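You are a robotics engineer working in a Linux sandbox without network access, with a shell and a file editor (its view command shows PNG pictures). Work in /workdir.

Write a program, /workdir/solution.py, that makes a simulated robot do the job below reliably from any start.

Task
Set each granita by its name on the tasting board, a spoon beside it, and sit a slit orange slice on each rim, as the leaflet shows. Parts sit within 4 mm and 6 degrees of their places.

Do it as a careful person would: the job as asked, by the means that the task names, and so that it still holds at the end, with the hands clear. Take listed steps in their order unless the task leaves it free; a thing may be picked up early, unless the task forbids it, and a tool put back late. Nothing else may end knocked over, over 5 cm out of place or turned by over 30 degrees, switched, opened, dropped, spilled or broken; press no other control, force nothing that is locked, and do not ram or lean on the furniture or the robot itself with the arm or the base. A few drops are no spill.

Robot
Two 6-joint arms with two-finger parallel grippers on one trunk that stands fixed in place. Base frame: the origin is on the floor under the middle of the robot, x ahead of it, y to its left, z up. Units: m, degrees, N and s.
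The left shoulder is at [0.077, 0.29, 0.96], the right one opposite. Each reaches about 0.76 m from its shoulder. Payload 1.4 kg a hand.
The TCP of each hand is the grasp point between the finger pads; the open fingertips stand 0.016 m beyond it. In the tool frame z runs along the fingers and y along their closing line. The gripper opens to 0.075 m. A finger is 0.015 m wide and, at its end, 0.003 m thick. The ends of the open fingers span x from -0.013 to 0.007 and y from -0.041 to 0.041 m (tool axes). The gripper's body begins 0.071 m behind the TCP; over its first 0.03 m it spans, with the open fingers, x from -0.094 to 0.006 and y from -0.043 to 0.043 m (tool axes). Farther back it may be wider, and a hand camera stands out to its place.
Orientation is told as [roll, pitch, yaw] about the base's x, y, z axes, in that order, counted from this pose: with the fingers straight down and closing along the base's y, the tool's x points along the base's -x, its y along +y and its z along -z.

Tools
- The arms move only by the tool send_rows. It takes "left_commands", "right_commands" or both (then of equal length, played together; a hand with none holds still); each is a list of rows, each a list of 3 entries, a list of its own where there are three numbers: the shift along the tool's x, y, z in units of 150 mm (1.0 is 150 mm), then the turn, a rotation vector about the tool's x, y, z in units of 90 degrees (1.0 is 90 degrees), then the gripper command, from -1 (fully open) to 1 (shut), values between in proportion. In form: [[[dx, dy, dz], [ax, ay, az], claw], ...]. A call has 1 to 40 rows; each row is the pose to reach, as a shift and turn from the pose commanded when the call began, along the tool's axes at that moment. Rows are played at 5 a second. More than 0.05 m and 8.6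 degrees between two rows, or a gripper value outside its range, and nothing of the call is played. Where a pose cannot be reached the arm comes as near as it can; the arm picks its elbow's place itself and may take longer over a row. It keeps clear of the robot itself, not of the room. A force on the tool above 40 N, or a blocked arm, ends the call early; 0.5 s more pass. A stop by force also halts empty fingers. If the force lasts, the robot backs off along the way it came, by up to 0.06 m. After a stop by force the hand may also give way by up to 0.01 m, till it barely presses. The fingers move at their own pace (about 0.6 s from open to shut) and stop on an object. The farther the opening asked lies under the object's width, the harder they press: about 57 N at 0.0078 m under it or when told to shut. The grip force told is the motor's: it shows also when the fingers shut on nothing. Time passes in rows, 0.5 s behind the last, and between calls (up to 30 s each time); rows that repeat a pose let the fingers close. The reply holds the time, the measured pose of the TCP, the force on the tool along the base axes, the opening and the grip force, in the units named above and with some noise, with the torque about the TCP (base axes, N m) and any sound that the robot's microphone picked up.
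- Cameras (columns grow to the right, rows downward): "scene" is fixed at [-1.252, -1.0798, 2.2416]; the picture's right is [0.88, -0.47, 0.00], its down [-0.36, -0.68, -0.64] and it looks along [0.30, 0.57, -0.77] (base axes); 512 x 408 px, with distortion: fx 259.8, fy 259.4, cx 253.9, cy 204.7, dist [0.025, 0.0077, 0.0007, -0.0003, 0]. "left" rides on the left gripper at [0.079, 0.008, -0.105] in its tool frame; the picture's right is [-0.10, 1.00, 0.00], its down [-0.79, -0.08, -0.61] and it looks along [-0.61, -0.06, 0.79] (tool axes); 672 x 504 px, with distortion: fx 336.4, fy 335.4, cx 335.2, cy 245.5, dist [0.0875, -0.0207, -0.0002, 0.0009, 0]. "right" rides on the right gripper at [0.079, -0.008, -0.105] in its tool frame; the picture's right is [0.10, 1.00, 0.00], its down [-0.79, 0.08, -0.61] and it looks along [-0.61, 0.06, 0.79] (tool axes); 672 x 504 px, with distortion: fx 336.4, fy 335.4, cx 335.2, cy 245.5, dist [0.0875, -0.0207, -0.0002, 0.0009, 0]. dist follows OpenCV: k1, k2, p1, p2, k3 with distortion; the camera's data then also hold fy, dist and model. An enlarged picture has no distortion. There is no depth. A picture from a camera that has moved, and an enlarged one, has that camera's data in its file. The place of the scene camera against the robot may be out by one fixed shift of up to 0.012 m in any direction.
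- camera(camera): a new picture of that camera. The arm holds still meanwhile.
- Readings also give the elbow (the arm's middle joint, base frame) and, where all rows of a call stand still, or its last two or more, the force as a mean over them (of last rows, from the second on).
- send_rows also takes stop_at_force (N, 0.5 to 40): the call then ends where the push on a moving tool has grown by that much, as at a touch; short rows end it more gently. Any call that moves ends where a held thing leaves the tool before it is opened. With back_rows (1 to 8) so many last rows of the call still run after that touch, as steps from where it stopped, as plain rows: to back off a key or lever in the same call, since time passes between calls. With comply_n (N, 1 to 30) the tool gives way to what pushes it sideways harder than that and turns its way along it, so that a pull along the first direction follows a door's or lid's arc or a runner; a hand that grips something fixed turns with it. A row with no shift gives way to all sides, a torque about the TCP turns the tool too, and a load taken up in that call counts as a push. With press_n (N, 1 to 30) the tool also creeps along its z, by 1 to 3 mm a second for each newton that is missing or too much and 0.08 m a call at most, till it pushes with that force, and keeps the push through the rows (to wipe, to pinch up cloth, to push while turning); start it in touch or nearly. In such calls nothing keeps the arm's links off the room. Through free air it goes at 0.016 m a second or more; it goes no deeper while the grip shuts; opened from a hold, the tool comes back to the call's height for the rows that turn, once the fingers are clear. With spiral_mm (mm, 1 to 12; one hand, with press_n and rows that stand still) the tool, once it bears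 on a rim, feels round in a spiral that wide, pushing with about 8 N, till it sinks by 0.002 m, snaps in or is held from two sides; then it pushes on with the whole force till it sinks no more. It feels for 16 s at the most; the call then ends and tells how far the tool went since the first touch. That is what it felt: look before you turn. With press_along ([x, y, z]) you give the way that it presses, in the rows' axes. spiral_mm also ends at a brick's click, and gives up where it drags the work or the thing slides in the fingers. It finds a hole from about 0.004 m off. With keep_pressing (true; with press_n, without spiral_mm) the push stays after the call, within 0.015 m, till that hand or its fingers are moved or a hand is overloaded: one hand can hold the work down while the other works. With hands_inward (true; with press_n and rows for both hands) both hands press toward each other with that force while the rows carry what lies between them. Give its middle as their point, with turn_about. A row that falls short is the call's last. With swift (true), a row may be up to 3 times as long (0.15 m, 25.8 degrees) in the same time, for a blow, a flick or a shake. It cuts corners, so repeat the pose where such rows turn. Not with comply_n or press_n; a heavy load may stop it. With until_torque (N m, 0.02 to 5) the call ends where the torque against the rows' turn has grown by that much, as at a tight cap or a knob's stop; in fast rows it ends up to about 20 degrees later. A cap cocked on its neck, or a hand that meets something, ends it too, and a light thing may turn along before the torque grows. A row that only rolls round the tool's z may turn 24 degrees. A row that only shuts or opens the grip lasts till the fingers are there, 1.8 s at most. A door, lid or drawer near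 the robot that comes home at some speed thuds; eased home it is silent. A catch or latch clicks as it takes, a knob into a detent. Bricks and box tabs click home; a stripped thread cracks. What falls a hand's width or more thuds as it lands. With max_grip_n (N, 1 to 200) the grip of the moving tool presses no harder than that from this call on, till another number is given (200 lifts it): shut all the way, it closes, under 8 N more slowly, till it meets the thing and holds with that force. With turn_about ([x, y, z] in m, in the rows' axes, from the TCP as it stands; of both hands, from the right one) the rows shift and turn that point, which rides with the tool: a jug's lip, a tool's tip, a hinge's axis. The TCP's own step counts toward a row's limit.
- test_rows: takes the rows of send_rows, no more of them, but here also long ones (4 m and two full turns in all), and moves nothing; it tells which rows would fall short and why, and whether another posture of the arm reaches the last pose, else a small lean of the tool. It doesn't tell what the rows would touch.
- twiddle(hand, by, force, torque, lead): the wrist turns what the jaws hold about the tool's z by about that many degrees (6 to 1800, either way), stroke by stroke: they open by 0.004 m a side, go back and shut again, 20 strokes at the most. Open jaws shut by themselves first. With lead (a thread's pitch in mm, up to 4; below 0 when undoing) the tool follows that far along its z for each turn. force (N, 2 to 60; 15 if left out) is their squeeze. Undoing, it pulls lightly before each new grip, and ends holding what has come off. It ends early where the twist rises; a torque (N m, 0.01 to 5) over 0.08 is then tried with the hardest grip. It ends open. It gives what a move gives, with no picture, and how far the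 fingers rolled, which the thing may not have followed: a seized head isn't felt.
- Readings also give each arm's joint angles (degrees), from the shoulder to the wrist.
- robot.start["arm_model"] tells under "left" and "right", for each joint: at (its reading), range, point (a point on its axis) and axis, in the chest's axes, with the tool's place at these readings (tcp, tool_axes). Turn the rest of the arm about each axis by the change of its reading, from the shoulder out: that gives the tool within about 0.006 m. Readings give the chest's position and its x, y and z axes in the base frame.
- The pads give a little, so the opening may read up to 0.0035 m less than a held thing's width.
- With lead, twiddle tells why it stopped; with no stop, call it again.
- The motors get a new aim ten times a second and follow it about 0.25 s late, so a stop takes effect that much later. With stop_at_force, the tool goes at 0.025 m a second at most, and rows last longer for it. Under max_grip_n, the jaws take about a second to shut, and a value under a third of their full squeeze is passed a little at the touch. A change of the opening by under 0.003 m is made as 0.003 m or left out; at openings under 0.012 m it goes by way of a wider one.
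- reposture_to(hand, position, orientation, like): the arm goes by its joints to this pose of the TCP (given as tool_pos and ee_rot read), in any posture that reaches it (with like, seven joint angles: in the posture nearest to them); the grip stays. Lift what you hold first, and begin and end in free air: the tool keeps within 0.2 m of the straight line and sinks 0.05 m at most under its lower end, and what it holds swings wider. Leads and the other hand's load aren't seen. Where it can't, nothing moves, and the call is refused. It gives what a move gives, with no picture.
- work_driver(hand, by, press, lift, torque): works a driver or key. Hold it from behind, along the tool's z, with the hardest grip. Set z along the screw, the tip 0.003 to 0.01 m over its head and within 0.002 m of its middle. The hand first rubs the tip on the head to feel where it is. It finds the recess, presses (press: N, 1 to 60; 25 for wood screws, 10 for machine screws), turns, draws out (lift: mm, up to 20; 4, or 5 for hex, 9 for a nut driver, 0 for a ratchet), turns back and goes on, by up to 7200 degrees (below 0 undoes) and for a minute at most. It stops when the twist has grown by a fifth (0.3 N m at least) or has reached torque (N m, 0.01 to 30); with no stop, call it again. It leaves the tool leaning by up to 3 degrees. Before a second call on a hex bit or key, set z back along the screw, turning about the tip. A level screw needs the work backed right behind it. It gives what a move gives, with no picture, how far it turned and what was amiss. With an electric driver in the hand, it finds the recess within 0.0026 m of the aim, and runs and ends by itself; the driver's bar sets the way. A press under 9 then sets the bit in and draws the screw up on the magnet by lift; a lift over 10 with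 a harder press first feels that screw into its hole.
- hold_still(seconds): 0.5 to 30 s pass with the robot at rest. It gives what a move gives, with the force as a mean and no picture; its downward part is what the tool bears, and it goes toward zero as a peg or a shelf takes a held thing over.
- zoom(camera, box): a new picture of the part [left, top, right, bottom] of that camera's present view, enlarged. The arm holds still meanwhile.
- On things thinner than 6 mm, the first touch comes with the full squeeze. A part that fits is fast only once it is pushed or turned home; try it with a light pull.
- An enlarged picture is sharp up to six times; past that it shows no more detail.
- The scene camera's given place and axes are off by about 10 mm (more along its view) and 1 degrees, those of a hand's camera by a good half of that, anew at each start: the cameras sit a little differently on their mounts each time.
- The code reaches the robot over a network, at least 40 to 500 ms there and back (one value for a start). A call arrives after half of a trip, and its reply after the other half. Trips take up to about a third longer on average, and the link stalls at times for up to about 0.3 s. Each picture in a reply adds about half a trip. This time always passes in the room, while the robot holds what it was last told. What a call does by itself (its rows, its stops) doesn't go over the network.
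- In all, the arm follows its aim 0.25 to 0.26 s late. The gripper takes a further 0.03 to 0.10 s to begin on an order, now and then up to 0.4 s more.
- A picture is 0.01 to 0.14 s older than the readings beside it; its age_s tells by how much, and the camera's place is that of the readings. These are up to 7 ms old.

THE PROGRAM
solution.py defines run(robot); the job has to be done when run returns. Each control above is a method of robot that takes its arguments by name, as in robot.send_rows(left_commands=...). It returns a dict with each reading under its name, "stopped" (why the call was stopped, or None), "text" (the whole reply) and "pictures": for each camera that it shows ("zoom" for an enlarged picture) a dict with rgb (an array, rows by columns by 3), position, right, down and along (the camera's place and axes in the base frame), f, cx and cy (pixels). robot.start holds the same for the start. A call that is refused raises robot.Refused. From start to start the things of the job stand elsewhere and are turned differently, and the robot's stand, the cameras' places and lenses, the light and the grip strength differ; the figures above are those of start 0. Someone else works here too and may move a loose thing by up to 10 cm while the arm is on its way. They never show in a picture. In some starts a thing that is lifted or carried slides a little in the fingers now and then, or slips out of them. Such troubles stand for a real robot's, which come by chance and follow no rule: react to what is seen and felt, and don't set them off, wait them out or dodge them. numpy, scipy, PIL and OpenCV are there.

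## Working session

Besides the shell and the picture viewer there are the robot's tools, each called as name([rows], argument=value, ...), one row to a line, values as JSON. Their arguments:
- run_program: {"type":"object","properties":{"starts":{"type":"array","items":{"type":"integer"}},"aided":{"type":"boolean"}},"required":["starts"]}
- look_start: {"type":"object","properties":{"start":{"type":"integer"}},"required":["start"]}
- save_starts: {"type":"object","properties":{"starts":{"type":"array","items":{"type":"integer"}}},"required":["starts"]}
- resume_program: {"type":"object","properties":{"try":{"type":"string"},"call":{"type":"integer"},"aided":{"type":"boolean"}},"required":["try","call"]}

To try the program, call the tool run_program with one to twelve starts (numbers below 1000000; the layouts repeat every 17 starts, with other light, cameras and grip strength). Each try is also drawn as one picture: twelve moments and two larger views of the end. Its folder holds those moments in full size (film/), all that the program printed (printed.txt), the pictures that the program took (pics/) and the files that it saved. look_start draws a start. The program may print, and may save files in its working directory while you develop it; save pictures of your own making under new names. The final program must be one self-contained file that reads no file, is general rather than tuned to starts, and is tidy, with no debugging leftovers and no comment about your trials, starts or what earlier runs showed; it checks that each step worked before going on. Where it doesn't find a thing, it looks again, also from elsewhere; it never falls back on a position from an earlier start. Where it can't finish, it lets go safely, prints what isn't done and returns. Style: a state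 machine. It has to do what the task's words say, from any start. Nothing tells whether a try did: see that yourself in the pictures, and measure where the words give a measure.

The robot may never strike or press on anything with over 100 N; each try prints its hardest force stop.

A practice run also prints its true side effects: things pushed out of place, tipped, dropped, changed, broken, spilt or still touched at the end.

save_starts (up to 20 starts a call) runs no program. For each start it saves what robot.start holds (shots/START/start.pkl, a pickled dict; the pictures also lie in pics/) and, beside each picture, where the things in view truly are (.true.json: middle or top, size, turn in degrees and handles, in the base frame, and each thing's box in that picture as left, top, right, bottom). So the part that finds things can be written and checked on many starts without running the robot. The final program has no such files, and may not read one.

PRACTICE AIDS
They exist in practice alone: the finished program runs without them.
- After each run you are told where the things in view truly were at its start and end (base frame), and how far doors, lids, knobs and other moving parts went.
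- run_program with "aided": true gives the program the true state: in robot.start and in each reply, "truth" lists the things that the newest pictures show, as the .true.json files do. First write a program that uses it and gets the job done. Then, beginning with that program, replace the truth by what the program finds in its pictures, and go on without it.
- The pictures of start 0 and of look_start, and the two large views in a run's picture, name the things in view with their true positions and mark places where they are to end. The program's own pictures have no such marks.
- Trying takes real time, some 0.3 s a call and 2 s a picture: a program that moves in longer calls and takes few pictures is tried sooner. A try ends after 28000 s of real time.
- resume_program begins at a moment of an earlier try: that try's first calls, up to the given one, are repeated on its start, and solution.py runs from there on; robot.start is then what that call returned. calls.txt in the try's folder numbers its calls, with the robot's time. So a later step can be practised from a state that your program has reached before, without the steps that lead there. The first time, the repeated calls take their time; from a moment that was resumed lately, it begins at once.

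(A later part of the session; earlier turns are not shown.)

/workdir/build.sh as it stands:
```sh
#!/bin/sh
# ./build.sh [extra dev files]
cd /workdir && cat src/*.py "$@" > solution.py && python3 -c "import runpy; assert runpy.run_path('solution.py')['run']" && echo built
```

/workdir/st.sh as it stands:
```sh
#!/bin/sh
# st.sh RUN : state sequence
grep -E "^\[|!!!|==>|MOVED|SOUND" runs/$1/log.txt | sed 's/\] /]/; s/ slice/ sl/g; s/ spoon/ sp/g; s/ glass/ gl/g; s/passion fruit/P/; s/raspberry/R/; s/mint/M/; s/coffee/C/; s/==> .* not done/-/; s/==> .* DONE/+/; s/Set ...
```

```bash
cd /workdir && python3 dev/fake.py 14 | cut -c1-100 && ./build.sh dev/log.py && rm -rf dev/src_ctx9 && cp -r src dev/src_ctx9 && df -h . | tail -1
```

```text
The tasting board is set.
14 sp1r/35 sp2r/35 sp3r/35 sp0r/41 gl0r/54 gl1l/59 gl2r/65 gl3r/50 sl1l20/63 [7,29,0.36] >r50 sl3r35
built
/dev/vda        252G  9.7G   72G  12% /
```

run_program(starts=[67,68,69,70,71,72,73,75,77,78,79,83], aided=true)

```text
start 67: the program ran to its end; ended at 1510 s after 804 calls; force stops 0; side effects: none; picture: runs/022_start67/film.png
truly, at the start (base frame, m): tasting board middle [0.638, -0.061, 0.759], turned -89.0 degrees; tasting spoon middle [0.478, -0.193, 0.768], turned 176.0 degrees; passion fruit granita middle [0.51, -0.438, 0.803], turned 112.0 degrees; slit orange slice middle [0.463, 0.141, 0.781], turned 114.0 degrees; tasting spoon middle [0.475, -0.233, 0.768], turned 176.0 degrees; raspberry granita middle [0.72, 0.311, 0.803], turned 106.0 degrees; slit orange slice middle [0.478, 0.108, 0.781], turned 114.0 degrees; tasting spoon middle [0.472, -0.273, 0.768], turned 176.0 degrees; mint granita middle [0.64, -0.458, 0.803], turned -179.0 degrees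; slit orange slice middle [0.492, 0.075, 0.781], turned 114.0 degrees; tasting spoon middle [0.469, -0.313, 0.768], turned 176.0 degrees; coffee granita middle [0.526, 0.293, 0.803], turned 6.0 degrees; slit orange slice middle [0.507, 0.042, 0.781], turned 114.0 degrees; garnish rail middle [0.484, 0.093, 0.767], turned -66.0 degrees; spoon rest middle [0.474, -0.253, 0.757], turned -94.0 degrees; orange slice middle [0.47, -0.732, 0.767], turned -90.0 degrees
truly, at the end (base frame, m): tasting board middle [0.638, -0.061, 0.759], turned -89.0 degrees; tasting spoon middle [0.637, 0.08, 0.768], turned -179.0 degrees; passion fruit granita middle [0.653, 0.136, 0.817], turned 179.0 degrees; slit orange slice middle [0.656, -0.058, 0.847], turned -90.0 degrees; tasting spoon middle [0.641, -0.267, 0.768], turned -180.0 degrees; raspberry granita middle [0.654, 0.021, 0.817], turned 77.0 degrees; slit orange slice middle [0.653, 0.173, 0.847], turned -83.0 degrees; tasting spoon middle [0.64, -0.15, 0.768], turned -179.0 degrees; mint granita middle [0.655, -0.094, 0.817], turned -157.0 degrees; slit orange slice middle [0.657, -0.174, 0.847], turned -87.0 degrees; tasting spoon middle [0.636, -0.037, 0.768], turned -180.0 degrees; coffee granita middle [0.656, -0.211, 0.817], turned -50.0 degrees; slit orange slice middle [0.652, 0.058, 0.847], turned -80.0 degrees; label middle [0.53, 0.575, 0.826], turned -90.0 degrees; spoon rest middle [0.474, -0.253, 0.757], turned -94.0 degrees
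truly, parts that move: gift box right inner wall turns from 90 (shut) to 0 (open) degrees: -0 at the start, -0 to -0 on the way, -0 at the end; gift box right outer wall turns from 90 (shut) to 0 (open) degrees: -0 at the start, -0 to -0 on the way, -0 at the end
The tasting board is set.

start 68: the program ran to its end; ended at 1588 s after 818 calls; force stops 0; side effects: none; picture: runs/022_start68/film.png
truly, at the start (base frame, m): tasting board middle [0.637, -0.107, 0.759], turned -90.0 degrees; tasting spoon middle [0.468, -0.172, 0.768], turned 174.0 degrees; passion fruit granita middle [0.484, -0.437, 0.803], turned -123.0 degrees; slit orange slice middle [0.486, 0.105, 0.781], turned 74.0 degrees; tasting spoon middle [0.464, -0.212, 0.768], turned 174.0 degrees; raspberry granita middle [0.629, 0.365, 0.803], turned 86.0 degrees; slit orange slice middle [0.477, 0.07, 0.781], turned 74.0 degrees; tasting spoon middle [0.46, -0.251, 0.768], turned 174.0 degrees; mint granita middle [0.725, -0.45, 0.803], turned -148.0 degrees; slit orange slice middle [0.467, 0.036, 0.781], turned 74.0 degrees; tasting spoon middle [0.456, -0.291, 0.768], turned 174.0 degrees; coffee granita middle [0.602, 0.201, 0.803], turned -167.0 degrees; slit orange slice middle [0.457, 0.001, 0.781], turned 74.0 degrees; label middle [0.53, 0.575, 0.826], turned -90.0 degrees; spoon rest middle [0.462, -0.231, 0.757], turned -96.0 degrees; label feeder middle [0.557, 0.575, 0.787], turned -90.0 degrees
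truly, at the end (base frame, m): tasting board middle [0.637, -0.107, 0.759], turned -90.0 degrees; tasting spoon middle [0.637, 0.034, 0.768], turned -179.0 degrees; passion fruit granita middle [0.653, 0.092, 0.817], turned -80.0 degrees; slit orange slice middle [0.653, 0.01, 0.847], turned -126.0 degrees; tasting spoon middle [0.638, -0.197, 0.768], turned -179.0 degrees; raspberry granita middle [0.653, -0.026, 0.817], turned 68.0 degrees; slit orange slice middle [0.654, -0.104, 0.847], turned -84.0 degrees; tasting spoon middle [0.64, -0.313, 0.768], turned -179.0 degrees; mint granita middle [0.654, -0.141, 0.817], turned -121.0 degrees; slit orange slice middle [0.654, 0.129, 0.847], turned -88.0 degrees; tasting spoon middle [0.634, -0.081, 0.768], turned -179.0 degrees; coffee granita middle [0.655, -0.256, 0.817], turned 151.0 degrees; slit orange slice middle [0.655, -0.22, 0.847], turned -95.0 degrees; label middle [0.53, 0.575, 0.826], turned -90.0 degrees; spoon rest middle [0.462, -0.231, 0.757], turned -96.0 degrees
truly, parts that move: gift box right inner wall turns from 90 (shut) to 0 (open) degrees: -0 at the start, -0 to -0 on the way, -0 at the end; gift box right wall top turns from 90 (shut) to 0 (open) degrees: -0 at the start, -0 to -0 on the way, -0 at the end; gift box right outer wall turns from 90 (shut) to 0 (open) degrees: -0 at the start, -0 to -0 on the way, -0 at the end; gift box right back ear turns from 90 (shut) to 0 (open) degrees: 0 at the start, 0 to 0 on the way, 0 at the end
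The tasting board is set.

start 69: the program ran to its end; ended at 1339 s after 671 calls; force stops 0; side effects: none; picture: runs/022_start69/film.png
truly, at the start (base frame, m): tasting board middle [0.469, -0.211, 0.759], turned -134.0 degrees; tasting spoon middle [0.296, -0.07, 0.756], turned 121.0 degrees; passion fruit granita middle [0.101, -0.496, 0.803], turned 172.0 degrees; slit orange slice middle [0.456, 0.036, 0.781], turned 32.0 degrees; tasting spoon middle [0.283, -0.15, 0.768], turned 136.0 degrees; raspberry granita middle [0.732, 0.011, 0.803], turned 74.0 degrees; slit orange slice middle [0.426, 0.016, 0.781], turned 32.0 degrees; tasting spoon middle [0.255, -0.179, 0.768], turned 136.0 degrees; slit orange slice middle [0.395, -0.003, 0.781], turned 32.0 degrees; tasting spoon middle [0.227, -0.208, 0.768], turned 136.0 degrees; coffee granita middle [0.67, 0.134, 0.803], turned 120.0 degrees; slit orange slice middle [0.365, -0.022, 0.781], turned 32.0 degrees; spoon rest middle [0.269, -0.165, 0.757], turned -134.0 degrees; garnish rail middle [0.412, 0.008, 0.767], turned -148.0 degrees; leaflet middle [0.605, -0.38, 0.883], turned -136.0 degrees
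truly, at the end (base frame, m): tasting board middle [0.469, -0.211, 0.759], turned -134.0 degrees; tasting spoon middle [0.569, -0.109, 0.768], turned 136.0 degrees; passion fruit granita middle [0.619, -0.082, 0.817], turned -19.0 degrees; slit orange slice middle [0.564, -0.138, 0.847], turned -140.0 degrees; tasting spoon middle [0.325, -0.358, 0.768], turned 136.0 degrees; raspberry granita middle [0.539, -0.164, 0.817], turned 65.0 degrees; slit orange slice middle [0.403, -0.304, 0.847], turned -126.0 degrees; tasting spoon middle [0.487, -0.193, 0.768], turned 136.0 degrees; mint granita middle [0.457, -0.249, 0.817], turned -121.0 degrees; slit orange slice middle [0.483, -0.222, 0.847], turned -128.0 degrees; tasting spoon middle [0.403, -0.275, 0.768], turned 136.0 degrees; coffee granita middle [0.378, -0.33, 0.817], turned 59.0 degrees; spoon rest middle [0.269, -0.165, 0.757], turned -134.0 degrees; leaflet middle [0.605, -0.38, 0.883], turned -136.0 degrees
truly, parts that move: gift box right inner wall turns from 90 (shut) to 0 (open) degrees: -0 at the start, -0 to -0 on the way, -0 at the end; gift box right wall top turns from 90 (shut) to 0 (open) degrees: -0 at the start, -0 to -0 on the way, -0 at the end
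The tasting board is set.

start 70: the program ran to its end; ended at 1719 s after 864 calls; force stops 0; side effects: none; picture: runs/022_start70/film.png
truly, at the start (base frame, m): tasting board middle [0.629, -0.065, 0.759], turned -89.0 degrees; tasting spoon middle [0.436, -0.143, 0.76], turned -150.0 degrees; passion fruit granita middle [0.441, -0.434, 0.803], turned -144.0 degrees; tasting spoon middle [0.465, -0.203, 0.768], turned 179.0 degrees; raspberry granita middle [0.708, 0.282, 0.803], turned -126.0 degrees; slit orange slice middle [0.508, 0.122, 0.781], turned 87.0 degrees; tasting spoon middle [0.464, -0.243, 0.768], turned 179.0 degrees; mint granita middle [0.673, -0.491, 0.803], turned -120.0 degrees; slit orange slice middle [0.507, 0.086, 0.781], turned 87.0 degrees; tasting spoon middle [0.464, -0.283, 0.768], turned 179.0 degrees; coffee granita middle [0.514, 0.349, 0.803], turned 162.0 degrees; slit orange slice middle [0.505, 0.05, 0.781], turned 87.0 degrees; label middle [0.53, 0.575, 0.826], turned -90.0 degrees; spoon rest middle [0.464, -0.223, 0.757], turned -91.0 degrees; label feeder middle [0.557, 0.575, 0.787], turned -90.0 degrees; orange slice middle [0.47, -0.732, 0.767], turned -90.0 degrees
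truly, at the end (base frame, m): tasting board middle [0.629, -0.065, 0.759], turned -89.0 degrees; tasting spoon middle [0.627, -0.038, 0.768], turned -179.0 degrees; passion fruit granita middle [0.642, 0.134, 0.817], turned -77.0 degrees; slit orange slice middle [0.641, 0.171, 0.847], turned -85.0 degrees; tasting spoon middle [0.623, 0.076, 0.768], turned -179.0 degrees; raspberry granita middle [0.644, 0.019, 0.817], turned -160.0 degrees; slit orange slice middle [0.647, -0.063, 0.847], turned -95.0 degrees; tasting spoon middle [0.631, -0.154, 0.768], turned -179.0 degrees; mint granita middle [0.646, -0.099, 0.817], turned -72.0 degrees; slit orange slice middle [0.643, 0.055, 0.847], turned -93.0 degrees; tasting spoon middle [0.634, -0.272, 0.768], turned -179.0 degrees; coffee granita middle [0.649, -0.213, 0.817], turned 86.0 degrees; slit orange slice middle [0.648, -0.177, 0.847], turned 95.0 degrees; spoon rest middle [0.465, -0.225, 0.757], turned -91.0 degrees; label feeder middle [0.557, 0.575, 0.787], turned -90.0 degrees
truly, parts that move: gift box right inner wall turns from 90 (shut) to 0 (open) degrees: -0 at the start, -0 to -0 on the way, -0 at the end; gift box right outer wall turns from 90 (shut) to 0 (open) degrees: -0 at the start, -0 to -0 on the way, -0 at the end
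Setback: a glass is not where it was expected
The tasting board is set.

start 71: the program ran to its end; ended at 1805 s after 817 calls; force stops 0; side effects: none; picture: runs/022_start71/film.png
truly, at the start (base frame, m): tasting board middle [0.688, -0.113, 0.759], turned -87.0 degrees; tasting spoon middle [0.508, -0.145, 0.768], turned -171.0 degrees; passion fruit granita middle [0.484, -0.463, 0.803], turned -99.0 degrees; slit orange slice middle [0.486, 0.036, 0.781], turned 86.0 degrees; tasting spoon middle [0.515, -0.185, 0.768], turned -171.0 degrees; raspberry granita middle [0.656, 0.213, 0.803], turned -109.0 degrees; slit orange slice middle [0.484, 0.0, 0.781], turned 86.0 degrees; tasting spoon middle [0.522, -0.224, 0.768], turned -171.0 degrees; mint granita middle [0.712, -0.48, 0.803], turned -134.0 degrees; slit orange slice middle [0.482, -0.036, 0.781], turned 86.0 degrees; tasting spoon middle [0.559, -0.388, 0.754], turned -93.0 degrees; coffee granita middle [0.53, 0.223, 0.803], turned 63.0 degrees; slit orange slice middle [0.48, -0.072, 0.781], turned 86.0 degrees; garnish rail middle [0.483, -0.016, 0.767], turned -94.0 degrees; spoon rest middle [0.518, -0.205, 0.757], turned -81.0 degrees
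truly, at the end (base frame, m): tasting board middle [0.688, -0.113, 0.759], turned -87.0 degrees; tasting spoon middle [0.683, 0.028, 0.768], turned -177.0 degrees; passion fruit granita middle [0.694, 0.085, 0.817], turned -35.0 degrees; slit orange slice middle [0.697, 0.007, 0.847], turned -86.0 degrees; tasting spoon middle [0.692, -0.204, 0.768], turned -177.0 degrees; raspberry granita middle [0.7, -0.03, 0.817], turned -139.0 degrees; tasting spoon middle [0.687, -0.087, 0.768], turned -177.0 degrees; mint granita middle [0.706, -0.147, 0.817], turned -101.0 degrees; slit orange slice middle [0.703, -0.11, 0.847], turned -79.0 degrees; tasting spoon middle [0.697, -0.32, 0.768], turned -177.0 degrees; coffee granita middle [0.712, -0.262, 0.817], turned 12.0 degrees; slit orange slice middle [0.709, -0.225, 0.847], turned -85.0 degrees; label middle [0.581, 0.525, 0.826], turned -90.0 degrees
truly, parts that move: gift box right inner wall turns from 90 (shut) to 0 (open) degrees: -0 at the start, -0 to -0 on the way, -0 at the end; gift box right wall top turns from 90 (shut) to 0 (open) degrees: -0 at the start, -0 to -0 on the way, -0 at the end; gift box right front ear turns from 90 (shut) to 0 (open) degrees: -0 at the start, -0 to -0 on the way, -0 at the end; gift box right outer wall turns from 90 (shut) to 0 (open) degrees: -0 at the start, -0 to -0 on the way, -0 at the end
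Setback: the left arm was stopped in row 4 (left hand): the arm was blocked; the commanded pose is now the measured one
The tasting board is set.

start 72: the program ran to its end; ended at 1846 s after 853 calls; force stops 0; side effects: none; picture: runs/022_start72/film.png
truly, at the start (base frame, m): tasting board middle [0.64, -0.105, 0.759], turned -90.0 degrees; tasting spoon middle [0.477, -0.155, 0.768], turned 169.0 degrees; passion fruit granita middle [0.469, -0.471, 0.803], turned -171.0 degrees; slit orange slice middle [0.472, 0.074, 0.781], turned 85.0 degrees; tasting spoon middle [0.469, -0.195, 0.768], turned 169.0 degrees; raspberry granita middle [0.615, 0.251, 0.803], turned -95.0 degrees; slit orange slice middle [0.469, 0.039, 0.781], turned 85.0 degrees; tasting spoon middle [0.462, -0.234, 0.768], turned 169.0 degrees; mint granita middle [0.69, -0.438, 0.803], turned 147.0 degrees; slit orange slice middle [0.466, 0.003, 0.781], turned 85.0 degrees; tasting spoon middle [0.455, -0.273, 0.768], turned 169.0 degrees; coffee granita middle [0.475, 0.252, 0.803], turned 73.0 degrees; slit orange slice middle [0.462, -0.033, 0.781], turned 85.0 degrees; spoon rest middle [0.466, -0.214, 0.757], turned -101.0 degrees; garnish rail middle [0.468, 0.022, 0.767], turned -95.0 degrees
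truly, at the end (base frame, m): tasting board middle [0.64, -0.105, 0.759], turned -90.0 degrees; tasting spoon middle [0.643, 0.037, 0.768], turned -180.0 degrees; passion fruit granita middle [0.658, 0.094, 0.817], turned -133.0 degrees; slit orange slice middle [0.661, 0.13, 0.847], turned -96.0 degrees; tasting spoon middle [0.639, -0.311, 0.768], turned -180.0 degrees; raspberry granita middle [0.657, -0.024, 0.817], turned -104.0 degrees; slit orange slice middle [0.658, -0.103, 0.847], turned -92.0 degrees; tasting spoon middle [0.642, -0.196, 0.768], turned 180.0 degrees; mint granita middle [0.657, -0.139, 0.817], turned -174.0 degrees; slit orange slice middle [0.659, 0.013, 0.847], turned -96.0 degrees; tasting spoon middle [0.643, -0.079, 0.768], turned 180.0 degrees; coffee granita middle [0.656, -0.255, 0.817], turned 6.0 degrees; slit orange slice middle [0.658, -0.218, 0.847], turned -92.0 degrees; spoon rest middle [0.466, -0.214, 0.757], turned -101.0 degrees; label feeder middle [0.557, 0.575, 0.787], turned -90.0 degrees
truly, parts that move: gift box right inner wall turns from 90 (shut) to 0 (open) degrees: -0 at the start, -0 to -0 on the way, -0 at the end
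The tasting board is set.

start 73: the program ran to its end; ended at 1664 s after 837 calls; force stops 0; side effects: none; picture: runs/022_start73/film.png
truly, at the start (base frame, m): tasting board middle [0.643, -0.163, 0.759], turned -89.0 degrees; tasting spoon middle [0.454, -0.211, 0.768], turned -170.0 degrees; passion fruit granita middle [0.455, -0.469, 0.803], turned -58.0 degrees; slit orange slice middle [0.47, 0.013, 0.781], turned 106.0 degrees; tasting spoon middle [0.461, -0.251, 0.768], turned -170.0 degrees; raspberry granita middle [0.741, 0.226, 0.803], turned -13.0 degrees; slit orange slice middle [0.48, -0.021, 0.781], turned 106.0 degrees; tasting spoon middle [0.468, -0.29, 0.768], turned -170.0 degrees; mint granita middle [0.57, -0.48, 0.803], turned 166.0 degrees; slit orange slice middle [0.49, -0.056, 0.781], turned 106.0 degrees; tasting spoon middle [0.478, -0.347, 0.76], turned 162.0 degrees; coffee granita middle [0.6, 0.226, 0.803], turned -147.0 degrees; slit orange slice middle [0.5, -0.091, 0.781], turned 106.0 degrees; garnish rail middle [0.485, -0.037, 0.767], turned -74.0 degrees; spoon rest middle [0.465, -0.27, 0.757], turned -80.0 degrees; orange slice middle [0.47, -0.782, 0.767], turned -90.0 degrees
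truly, at the end (base frame, m): tasting board middle [0.643, -0.163, 0.759], turned -89.0 degrees; tasting spoon middle [0.648, -0.37, 0.768], turned -179.0 degrees; passion fruit granita middle [0.657, 0.035, 0.817], turned -12.0 degrees; tasting spoon middle [0.642, -0.136, 0.768], turned -179.0 degrees; raspberry granita middle [0.66, -0.08, 0.817], turned -49.0 degrees; tasting spoon middle [0.645, -0.254, 0.768], turned -179.0 degrees; mint granita middle [0.661, -0.196, 0.817], turned -139.0 degrees; slit orange slice middle [0.663, -0.275, 0.847], turned -86.0 degrees; coffee granita middle [0.663, -0.312, 0.817], turned 161.0 degrees; slit orange slice middle [0.662, -0.159, 0.847], turned -87.0 degrees; label middle [0.53, 0.525, 0.826], turned -90.0 degrees; spoon rest middle [0.465, -0.27, 0.757], turned -80.0 degrees; label feeder middle [0.557, 0.525, 0.787], turned -90.0 degrees
truly, parts that move: gift box right inner wall turns from 90 (shut) to 0 (open) degrees: -0 at the start, -0 to -0 on the way, -0 at the end
The tasting board is set.

start 75: the program ran to its end; ended at 1794 s after 903 calls; force stops 0; side effects: none; picture: runs/022_start75/film.png
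truly, at the start (base frame, m): tasting board middle [0.645, -0.056, 0.759], turned -90.0 degrees; tasting spoon middle [0.487, -0.043, 0.754], turned 174.0 degrees; passion fruit granita middle [0.524, -0.365, 0.803], turned -101.0 degrees; slit orange slice middle [0.446, 0.134, 0.781], turned 115.0 degrees; tasting spoon middle [0.475, -0.159, 0.768], turned 164.0 degrees; raspberry granita middle [0.759, 0.31, 0.803], turned 14.0 degrees; slit orange slice middle [0.461, 0.102, 0.781], turned 115.0 degrees; tasting spoon middle [0.464, -0.197, 0.768], turned 164.0 degrees; mint granita middle [0.767, -0.402, 0.803], turned -146.0 degrees; slit orange slice middle [0.477, 0.069, 0.781], turned 115.0 degrees; tasting spoon middle [0.453, -0.236, 0.768], turned 164.0 degrees; coffee granita middle [0.589, 0.284, 0.803], turned 133.0 degrees; slit orange slice middle [0.492, 0.036, 0.781], turned 115.0 degrees; garnish rail middle [0.468, 0.087, 0.767], turned -65.0 degrees; spoon rest middle [0.469, -0.178, 0.757], turned -106.0 degrees; orange slice middle [0.47, -0.732, 0.767], turned -90.0 degrees
truly, at the end (base frame, m): tasting board middle [0.645, -0.056, 0.759], turned -90.0 degrees; tasting spoon middle [0.645, 0.087, 0.768], turned -179.0 degrees; passion fruit granita middle [0.661, 0.144, 0.817], turned -36.0 degrees; slit orange slice middle [0.662, -0.053, 0.847], turned -95.0 degrees; tasting spoon middle [0.644, -0.146, 0.768], turned 180.0 degrees; raspberry granita middle [0.661, 0.026, 0.817], turned -13.0 degrees; slit orange slice middle [0.661, 0.063, 0.847], turned -95.0 degrees; tasting spoon middle [0.647, -0.261, 0.768], turned -180.0 degrees; mint granita middle [0.661, -0.089, 0.817], turned -132.0 degrees; slit orange slice middle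 [0.659, 0.18, 0.847], turned -89.0 degrees; tasting spoon middle [0.645, -0.029, 0.768], turned -179.0 degrees; coffee granita middle [0.662, -0.206, 0.817], turned 77.0 degrees; slit orange slice middle [0.663, -0.169, 0.847], turned -95.0 degrees; label middle [0.53, 0.575, 0.826], turned -90.0 degrees; label feeder middle [0.557, 0.575, 0.787], turned -90.0 degrees
truly, parts that move: gift box right inner wall turns from 90 (shut) to 0 (open) degrees: -0 at the start, -0 to -0 on the way, -0 at the end; gift box right wall top turns from 90 (shut) to 0 (open) degrees: -0 at the start, -0 to -0 on the way, -0 at the end; gift box right outer wall turns from 90 (shut) to 0 (open) degrees: -0 at the start, -0 to -0 on the way, -0 at the end; gift box right back ear turns from 90 (shut) to 0 (open) degrees: 0 at the start, 0 to 0 on the way, 0 at the end; gift box right front ear turns from 90 (shut) to 0 (open) degrees: -0 at the start, -0 to -0 on the way, -0 at the end
The tasting board is set.

start 77: the program ran to its end; ended at 1707 s after 895 calls; force stops 0; side effects: none; picture: runs/022_start77/film.png
truly, at the start (base frame, m): tasting board middle [0.638, -0.062, 0.759], turned -88.0 degrees; tasting spoon middle [0.437, -0.11, 0.763], turned 30.0 degrees; passion fruit granita middle [0.512, -0.44, 0.803], turned 17.0 degrees; slit orange slice middle [0.484, 0.074, 0.781], turned 91.0 degrees; tasting spoon middle [0.456, -0.169, 0.768], turned -174.0 degrees; raspberry granita middle [0.72, 0.285, 0.803], turned -81.0 degrees; slit orange slice middle [0.484, 0.038, 0.781], turned 91.0 degrees; tasting spoon middle [0.46, -0.208, 0.768], turned -174.0 degrees; mint granita middle [0.748, -0.407, 0.803], turned 40.0 degrees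; slit orange slice middle [0.485, 0.002, 0.781], turned 91.0 degrees; tasting spoon middle [0.465, -0.248, 0.768], turned -174.0 degrees; coffee granita middle [0.513, 0.283, 0.803], turned -133.0 degrees; slit orange slice middle [0.485, -0.034, 0.781], turned 91.0 degrees; garnish rail middle [0.484, 0.021, 0.767], turned -89.0 degrees; orange slice middle [0.47, -0.733, 0.767], turned -90.0 degrees; spoon rest middle [0.458, -0.189, 0.757], turned -84.0 degrees
truly, at the end (base frame, m): tasting board middle [0.638, -0.062, 0.759], turned -88.0 degrees; tasting spoon middle [0.635, 0.079, 0.768], turned -178.0 degrees; passion fruit granita middle [0.65, 0.137, 0.817], turned 82.0 degrees; slit orange slice middle [0.649, 0.174, 0.847], turned -90.0 degrees; tasting spoon middle [0.645, -0.268, 0.768], turned -178.0 degrees; raspberry granita middle [0.653, 0.02, 0.817], turned -110.0 degrees; slit orange slice middle [0.655, -0.058, 0.847], turned -89.0 degrees; tasting spoon middle [0.642, -0.151, 0.768], turned -178.0 degrees; mint granita middle [0.656, -0.095, 0.817], turned 61.0 degrees; slit orange slice middle [0.651, 0.057, 0.847], turned -87.0 degrees; tasting spoon middle [0.64, -0.036, 0.768], turned -178.0 degrees; coffee granita middle [0.66, -0.212, 0.817], turned 173.0 degrees; slit orange slice middle [0.66, -0.175, 0.847], turned -90.0 degrees; label middle [0.531, 0.575, 0.826], turned -90.0 degrees; spoon rest middle [0.458, -0.188, 0.757], turned -84.0 degrees; label feeder middle [0.557, 0.575, 0.787], turned -90.0 degrees
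truly, parts that move: gift box right inner wall turns from 90 (shut) to 0 (open) degrees: -0 at the start, -0 to -0 on the way, -0 at the end; gift box right outer wall turns from 90 (shut) to 0 (open) degrees: -0 at the start, -0 to -0 on the way, -0 at the end
The tasting board is set.

start 78: the program ran to its end; ended at 2916 s after 1500 calls; force stops 0; side effects: none; picture: runs/022_start78/film.png
truly, at the start (base frame, m): tasting board middle [0.692, 0.011, 0.759], turned -90.0 degrees; tasting spoon middle [0.507, -0.056, 0.758], turned 128.0 degrees; passion fruit granita middle [0.502, -0.44, 0.803], turned 50.0 degrees; slit orange slice middle [0.531, 0.145, 0.781], turned 66.0 degrees; tasting spoon middle [0.512, -0.125, 0.768], turned 171.0 degrees; raspberry granita middle [0.7, 0.361, 0.803], turned -96.0 degrees; slit orange slice middle [0.517, 0.112, 0.781], turned 66.0 degrees; tasting spoon middle [0.505, -0.164, 0.768], turned 171.0 degrees; mint granita middle [0.733, -0.311, 0.803], turned -7.0 degrees; slit orange slice middle [0.503, 0.079, 0.781], turned 66.0 degrees; tasting spoon middle [0.499, -0.204, 0.768], turned 171.0 degrees; coffee granita middle [0.6, 0.367, 0.803], turned 3.0 degrees; slit orange slice middle [0.488, 0.046, 0.781], turned 66.0 degrees; garnish rail middle [0.51, 0.097, 0.767], turned -114.0 degrees; orange slice middle [0.52, -0.683, 0.767], turned -90.0 degrees; spoon rest middle [0.508, -0.145, 0.757], turned -99.0 degrees
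truly, at the end (base frame, m): tasting board middle [0.693, 0.011, 0.759], turned -90.0 degrees; tasting spoon middle [0.673, 0.233, 0.772], turned -155.0 degrees; passion fruit granita middle [0.71, 0.21, 0.817], turned 106.0 degrees; tasting spoon middle [0.661, 0.2, 0.775], turned -101.0 degrees; raspberry granita middle [0.71, 0.093, 0.817], turned -149.0 degrees; tasting spoon middle [0.691, -0.195, 0.768], turned 180.0 degrees; mint granita middle [0.711, -0.024, 0.817], turned 4.0 degrees; slit orange slice middle [0.711, 0.013, 0.847], turned -94.0 degrees; tasting spoon middle [0.693, -0.078, 0.768], turned -179.0 degrees; coffee granita middle [0.708, -0.139, 0.817], turned -45.0 degrees; slit orange slice middle [0.709, -0.102, 0.847], turned -97.0 degrees; spoon rest middle [0.508, -0.145, 0.757], turned -99.0 degrees; leaflet middle [0.891, -0.022, 0.883], turned -90.0 degrees; garnish rail middle [0.51, 0.097, 0.767], turned -114.0 degrees
truly, parts that move: gift box right inner wall turns from 90 (shut) to 0 (open) degrees: -0 at the start, -0 to -0 on the way, -0 at the end; gift box right wall top turns from 90 (shut) to 0 (open) degrees: -0 at the start, -0 to -0 on the way, -0 at the end; gift box right outer wall turns from 90 (shut) to 0 (open) degrees: -0 at the start, -0 to -0 on the way, -0 at the end; gift box right front ear turns from 90 (shut) to 0 (open) degrees: -0 at the start, -0 to -0 on the way, -0 at the end; gift box right back ear turns from 90 (shut) to 0 (open) degrees: 0 at the start, 0 to 0 on the way, 0 at the end
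Setback: the right arm was stopped in row 10 (right hand): the held thing left the tool; the commanded pose is now the measured one
Setback: the right arm was stopped in row 10 (right hand): the arm was blocked; the commanded pose is now the measured one
Setback: the right arm was stopped in row 4 (right hand): the arm was blocked; the commanded pose is now the measured one
Setback: the right arm was stopped in row 4 (right hand): the arm was blocked; the commanded pose is now the measured one
Setback: the right arm was stopped in row 4 (right hand): the arm was blocked; the commanded pose is now the measured one
Setback: a spoon is not where it was expected
CAPPED take_stock spoon 2

start 79: the program ran to its end; ended at 1985 s after 1017 calls; force stops 0; side effects: none; picture: runs/022_start79/film.png
truly, at the start (base frame, m): tasting board middle [0.687, -0.001, 0.759], turned -90.0 degrees; tasting spoon middle [0.504, -0.121, 0.759], turned -14.0 degrees; passion fruit granita middle [0.489, -0.38, 0.803], turned -21.0 degrees; slit orange slice middle [0.505, 0.137, 0.781], turned 108.0 degrees; tasting spoon middle [0.53, -0.188, 0.768], turned 178.0 degrees; raspberry granita middle [0.787, 0.33, 0.803], turned 171.0 degrees; slit orange slice middle [0.516, 0.102, 0.781], turned 108.0 degrees; tasting spoon middle [0.529, -0.228, 0.768], turned 178.0 degrees; mint granita middle [0.706, -0.336, 0.803], turned 152.0 degrees; slit orange slice middle [0.527, 0.068, 0.781], turned 108.0 degrees; tasting spoon middle [0.527, -0.268, 0.768], turned 178.0 degrees; coffee granita middle [0.609, 0.308, 0.803], turned -87.0 degrees; slit orange slice middle [0.538, 0.034, 0.781], turned 108.0 degrees; garnish rail middle [0.521, 0.087, 0.767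], turned -72.0 degrees; orange slice middle [0.52, -0.683, 0.767], turned -90.0 degrees; spoon rest middle [0.529, -0.208, 0.757], turned -92.0 degrees
truly, at the end (base frame, m): tasting board middle [0.687, -0.001, 0.759], turned -90.0 degrees; tasting spoon middle [0.684, 0.14, 0.768], turned -180.0 degrees; passion fruit granita middle [0.702, 0.197, 0.817], turned 41.0 degrees; slit orange slice middle [0.702, 0.001, 0.847], turned -79.0 degrees; tasting spoon middle [0.688, 0.025, 0.768], turned 180.0 degrees; raspberry granita middle [0.705, 0.082, 0.817], turned 142.0 degrees; tasting spoon middle [0.689, -0.208, 0.768], turned -179.0 degrees; mint granita middle [0.704, -0.035, 0.817], turned 167.0 degrees; slit orange slice middle [0.706, 0.118, 0.847], turned -95.0 degrees; tasting spoon middle [0.688, -0.092, 0.768], turned -179.0 degrees; coffee granita middle [0.705, -0.152, 0.817], turned -131.0 degrees; slit orange slice middle [0.706, -0.115, 0.847], turned -94.0 degrees
truly, parts that move: gift box right inner wall turns from 90 (shut) to 0 (open) degrees: -0 at the start, -0 to -0 on the way, -0 at the end; gift box right outer wall turns from 90 (shut) to 0 (open) degrees: -0 at the start, -0 to -0 on the way, -0 at the end; gift box right front ear turns from 90 (shut) to 0 (open) degrees: -0 at the start, -0 to -0 on the way, -0 at the end; gift box right back ear turns from 90 (shut) to 0 (open) degrees: 0 at the start, 0 to 0 on the way, 0 at the end
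Setback: a glass is not where it was expected
The tasting board is set.

start 83: the program ran to its end; ended at 1827 s after 918 calls; force stops 0; side effects: none; picture: runs/022_start83/film.png
truly, at the start (base frame, m): tasting board middle [0.69, -0.01, 0.759], turned -91.0 degrees; tasting spoon middle [0.532, -0.111, 0.768], turned 172.0 degrees; passion fruit granita middle [0.512, -0.345, 0.803], turned -80.0 degrees; slit orange slice middle [0.537, 0.158, 0.781], turned 85.0 degrees; tasting spoon middle [0.527, -0.151, 0.768], turned 172.0 degrees; raspberry granita middle [0.611, 0.367, 0.803], turned -114.0 degrees; tasting spoon middle [0.521, -0.191, 0.768], turned 172.0 degrees; mint granita middle [0.761, -0.354, 0.803], turned 37.0 degrees; slit orange slice middle [0.53, 0.087, 0.781], turned 85.0 degrees; tasting spoon middle [0.516, -0.23, 0.768], turned 172.0 degrees; coffee granita middle [0.473, 0.255, 0.803], turned -39.0 degrees; slit orange slice middle [0.526, 0.051, 0.781], turned 85.0 degrees; garnish rail middle [0.532, 0.106, 0.767], turned -95.0 degrees; orange slice middle [0.52, -0.683, 0.767], turned -90.0 degrees; spoon rest middle [0.524, -0.171, 0.757], turned -98.0 degrees; orange slice middle [0.52, -0.747, 0.767], turned -50.0 degrees
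truly, at the end (base frame, m): tasting board middle [0.69, -0.01, 0.759], turned -91.0 degrees; tasting spoon middle [0.692, 0.132, 0.768], turned -180.0 degrees; passion fruit granita middle [0.709, 0.189, 0.817], turned -32.0 degrees; slit orange slice middle [0.708, -0.007, 0.847], turned -93.0 degrees; tasting spoon middle [0.692, 0.016, 0.768], turned 179.0 degrees; raspberry granita middle [0.709, 0.071, 0.817], turned -145.0 degrees; tasting spoon middle [0.69, -0.215, 0.768], turned 179.0 degrees; mint granita middle [0.707, -0.044, 0.817], turned 65.0 degrees; slit orange slice middle [0.708, 0.108, 0.847], turned -90.0 degrees; tasting spoon middle [0.689, -0.1, 0.768], turned 179.0 degrees; coffee granita middle [0.706, -0.16, 0.817], turned -106.0 degrees; slit orange slice middle [0.708, -0.123, 0.847], turned -98.0 degrees
truly, parts that move: gift box right inner wall turns from 90 (shut) to 0 (open) degrees: -0 at the start, -0 to -0 on the way, -0 at the end; gift box right outer wall turns from 90 (shut) to 0 (open) degrees: -0 at the start, -0 to -0 on the way, -0 at the end
The tasting board is set.
```

```bash
cd /workdir; for s in 67 68 69 70 71 72 73 75 77 79 83; do echo == $s; awk '/review/{p=1} p' runs/022_start$s/log.txt | grep "review slice\|inspect" | grep -v '^\[' | sed 's/.*m0/m0/; s/ \[[^]]*\] / /' | cut -c1-150; done
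```

```text
== 67
m0.72 s1.00 [-235.4   18.5   77.5] yaw0.3 tilt90.0 roll4.5 | true [-233.7   19.1   79. ] y6 t91
m0.77 s1.00 [-119.2   16.4   78.2] yaw1.6 tilt90.0 roll-0.0 | true [-118.7   16.1   79. ] y9 t91
m0.67 s1.00 [-2.9 17.7 79.8] yaw2.2 tilt89.9 roll2.3 | true [-2.7 18.  79. ] y-1 t90
m0.79 s1.00 [113.4  16.8  80.4] yaw1.5 tilt90.0 roll0.1 | true [113.3  17.   79. ] y2 t90
== 68
m0.60 s0.85 [-200.1   18.6   49.3] yaw-0.0 tilt0.4 | true [-199.   16.   49.] y10 t0
m0.81 s1.00 [-237.3   19.5   79.2] yaw2.2 tilt90.0 roll-0.0 | true [-236.   17.   79.] y2 t90
m0.80 s1.00 [-118.4   16.7   79.8] yaw1.8 tilt90.0 roll0.1 | true [-117.   16.   79.] y-36 t90
m0.69 s1.00 [-2.8 17.4 79.8] yaw2.8 tilt89.9 roll1.9 | true [-3. 17. 79.] y6 t90
m0.72 s1.00 [113.3  15.4  81.5] yaw3.4 tilt90.0 roll0.7 | true [113.  18.  79.] y-5 t89
== 69
m0.79 s1.00 [-234.5   17.2   78.7] yaw1.0 tilt90.0 roll0.1 | true [-233.1   18.2   79. ] y2 t90
m0.74 s1.00 [-118.1   16.3   81.1] yaw-0.6 tilt90.0 roll-0.1 | true [-118.5   17.6   79. ] y-6 t90
m0.72 s1.00 [-2.7 16.2 81.2] yaw3.3 tilt90.0 roll0.7 | true [-1.8 17.7 79. ] y6 t90
m0.69 s1.00 [114.   16.7  81.6] yaw4.2 tilt89.9 roll1.1 | true [112.7  17.1  79. ] y8 t90
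== 70
m0.80 s1.00 [-235.    17.    79.6] yaw2.1 tilt90.0 roll0.1 | true [-235.8   16.1   79. ] y4 t90
m0.78 s1.00 [-118.8   16.    80.9] yaw2.8 tilt90.0 roll0.5 | true [-119.7   16.1   79. ] y-4 t89
m0.65 s1.00 [-2.4 19.1 79.6] yaw-0.2 tilt90.0 roll0.7 | true [-1.7 18.  79. ] y-6 t90
m0.71 s1.00 [113.7  16.3  80.4] yaw3.1 tilt90.0 roll0.5 | true [112.3  17.   79. ] y-176 t90
== 71
m0.81 s1.00 [-235.    17.7   78.9] yaw1.9 tilt90.0 roll0.0 | true [-233.5   16.2   79. ] y0 t90
m0.77 s1.00 [-118.9   16.3   79.2] yaw1.5 tilt90.0 roll1.7 | true [-119.4   15.3   79. ] y1 t90
m0.75 s1.00 [-3.1 16.4 78.9] yaw2.6 tilt90.0 roll0.1 | true [-2.2 15.1 79. ] y8 t90
m0.77 s1.00 [113.3  16.2  80. ] yaw1.1 tilt90.0 roll0.1 | true [112.9  15.1  79. ] y2 t90
== 72
m0.80 s1.00 [-234.4   19.    79.8] yaw2.3 tilt90.0 roll0.2 | true [-235.   21.   79.] y-6 t90
m0.79 s1.00 [-118.8   17.7   81.2] yaw1.9 tilt90.0 roll0.4 | true [-118.   19.   79.] y-6 t89
m0.62 s1.00 [-2.4 18.3 79.7] yaw1.2 tilt90.0 roll1.3 | true [-2. 18. 79.] y-2 t90
m0.71 s1.00 [113.3  16.9  81. ] yaw2.2 tilt90.0 roll0.3 | true [113.  18.  79.] y-2 t90
== 73
m0.72 s1.00 [-234.9   18.1   79.8] yaw3.3 tilt89.9 roll2.3 | true [-233.7   19.1   79. ] y-6 t89
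m0.80 s1.00 [-119.2   19.4   79.3] yaw1.9 tilt90.0 roll0.1 | true [-119.7   21.1   79. ] y3 t90
m0.73 s1.00 [-3.  17.9 79.4] yaw1.8 tilt90.0 roll1.7 | true [-3.7 19.1 79. ] y2 t90
m0.73 s1.00 [113.4  17.3  79.7] yaw3.0 tilt90.0 roll0.9 | true [112.3  18.   79. ] y3 t90
== 75
m0.71 s1.00 [-235.    14.4   79.7] yaw2.2 tilt89.9 roll5.0 | true [-236.   14.   79.] y1 t90
m0.62 s1.00 [-235.    15.6   78.8] yaw1.1 tilt89.9 roll5.1 | true [-236.   14.   79.] y1 t90
m0.74 s0.95 [-118.9   15.8   81. ] yaw3.0 tilt90.0 roll0.5 | true [-119.   16.   79.] y-5 t89
m0.71 s1.00 [-2.8 17.4 80. ] yaw0.3 tilt90.0 roll1.8 | true [-3. 17. 79.] y-5 t90
m0.70 s1.00 [113.   17.2  80.1] yaw0.2 tilt90.0 roll2.7 | true [113.  18.  79.] y-5 t90
== 77
m0.81 s1.00 [-234.9   17.    80.6] yaw1.9 tilt90.0 roll0.3 | true [-235.5   19.2   79. ] y-2 t90
m0.83 s1.00 [-119.    16.    80.3] yaw1.8 tilt90.0 roll0.1 | true [-118.5   17.1   79. ] y1 t90
m0.76 s1.00 [-3.1 17.  79.8] yaw1.7 tilt90.0 roll0.2 | true [-3.4 17.1 79. ] y-1 t90
m0.69 s1.00 [113.2  17.5  78.8] yaw1.9 tilt89.9 roll3.0 | true [113.7  18.   79. ] y-2 t90
== 79
m0.82 s1.00 [-235.    16.2   80. ] yaw0.3 tilt90.0 roll0.0 | true [-235.   14.   79.] y4 t90
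m0.81 s1.00 [-118.7   17.9   80.4] yaw1.8 tilt90.0 roll0.2 | true [-119.   19.   79.] y-5 t90
m0.74 s1.00 [-2.6 15.3 79.2] yaw1.8 tilt90.0 roll0.4 | true [-2. 15. 79.] y11 t90
m0.76 s1.00 [113.4  17.8  80.1] yaw0.0 tilt90.0 roll0.0 | true [114.  19.  79.] y-4 t90
== 83
m0.80 s1.00 [-235.3   17.6   77.8] yaw3.0 tilt90.0 roll-0.1 | true [-236.3   13.9   79. ] y7 t90
m0.85 s1.00 [-119.2   16.9   78.3] yaw0.9 tilt90.0 roll-0.0 | true [-118.3   15.9   79. ] y1 t90
m0.75 s1.00 [-2.9 17.9 79.3] yaw0.3 tilt90.0 roll0.0 | true [-3.3 17.9 79. ] y-2 t90
m0.71 s1.00 [113.3  18.3  80.4] yaw0.3 tilt90.0 roll0.1 | true [112.7  20.   79. ] y-7 t89
```

```bash
cd /workdir && ./st.sh 022_start78
```

```text
[0]survey [57]take_stock [106]pick R sp L - [151]pick C sp Rt + [190]pick M sp Rt !!! ('right arm was stopped in row 10 (right hand): held thing left tool [207]take_stock sp [270]pick M sp Rt + [315]pick R sp L - [352]pick R sp L + [399]pick P sp L - [450]pick P sp L + [503]pick M gl L - [564]pick C gl Rt !!! ('right arm was stopped in row 10 (right hand): arm was blocked + [616]pick M gl Rt !!! ('right arm was stopped in row 4 (right hand): arm was blocked !!! ('right arm was stopped in row 4 (right hand): arm was blocked - [701]pick P gl L MOVED P granita [-2. 4. -1.] - [764]pick M gl Rt !!! ('right arm was stopped in row 4 (right hand): arm was blocked + [834]pick P gl L + [878]pick R gl L + [920]pick M sl L - [960]push sl + [988]pick C sl Rt - [1042]push sl + [1073]pick P sl L - [1118]push sl - [1136]push sl + [1161]pick R sl L - [1202]push sl [1202]turn sl - [1227]push sl + [1249]review sl !!! ('a sp is not where it was expected') - [1314]take_stock sp + [1427]pick C sp Rt + [1461]take_stock sp 
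```

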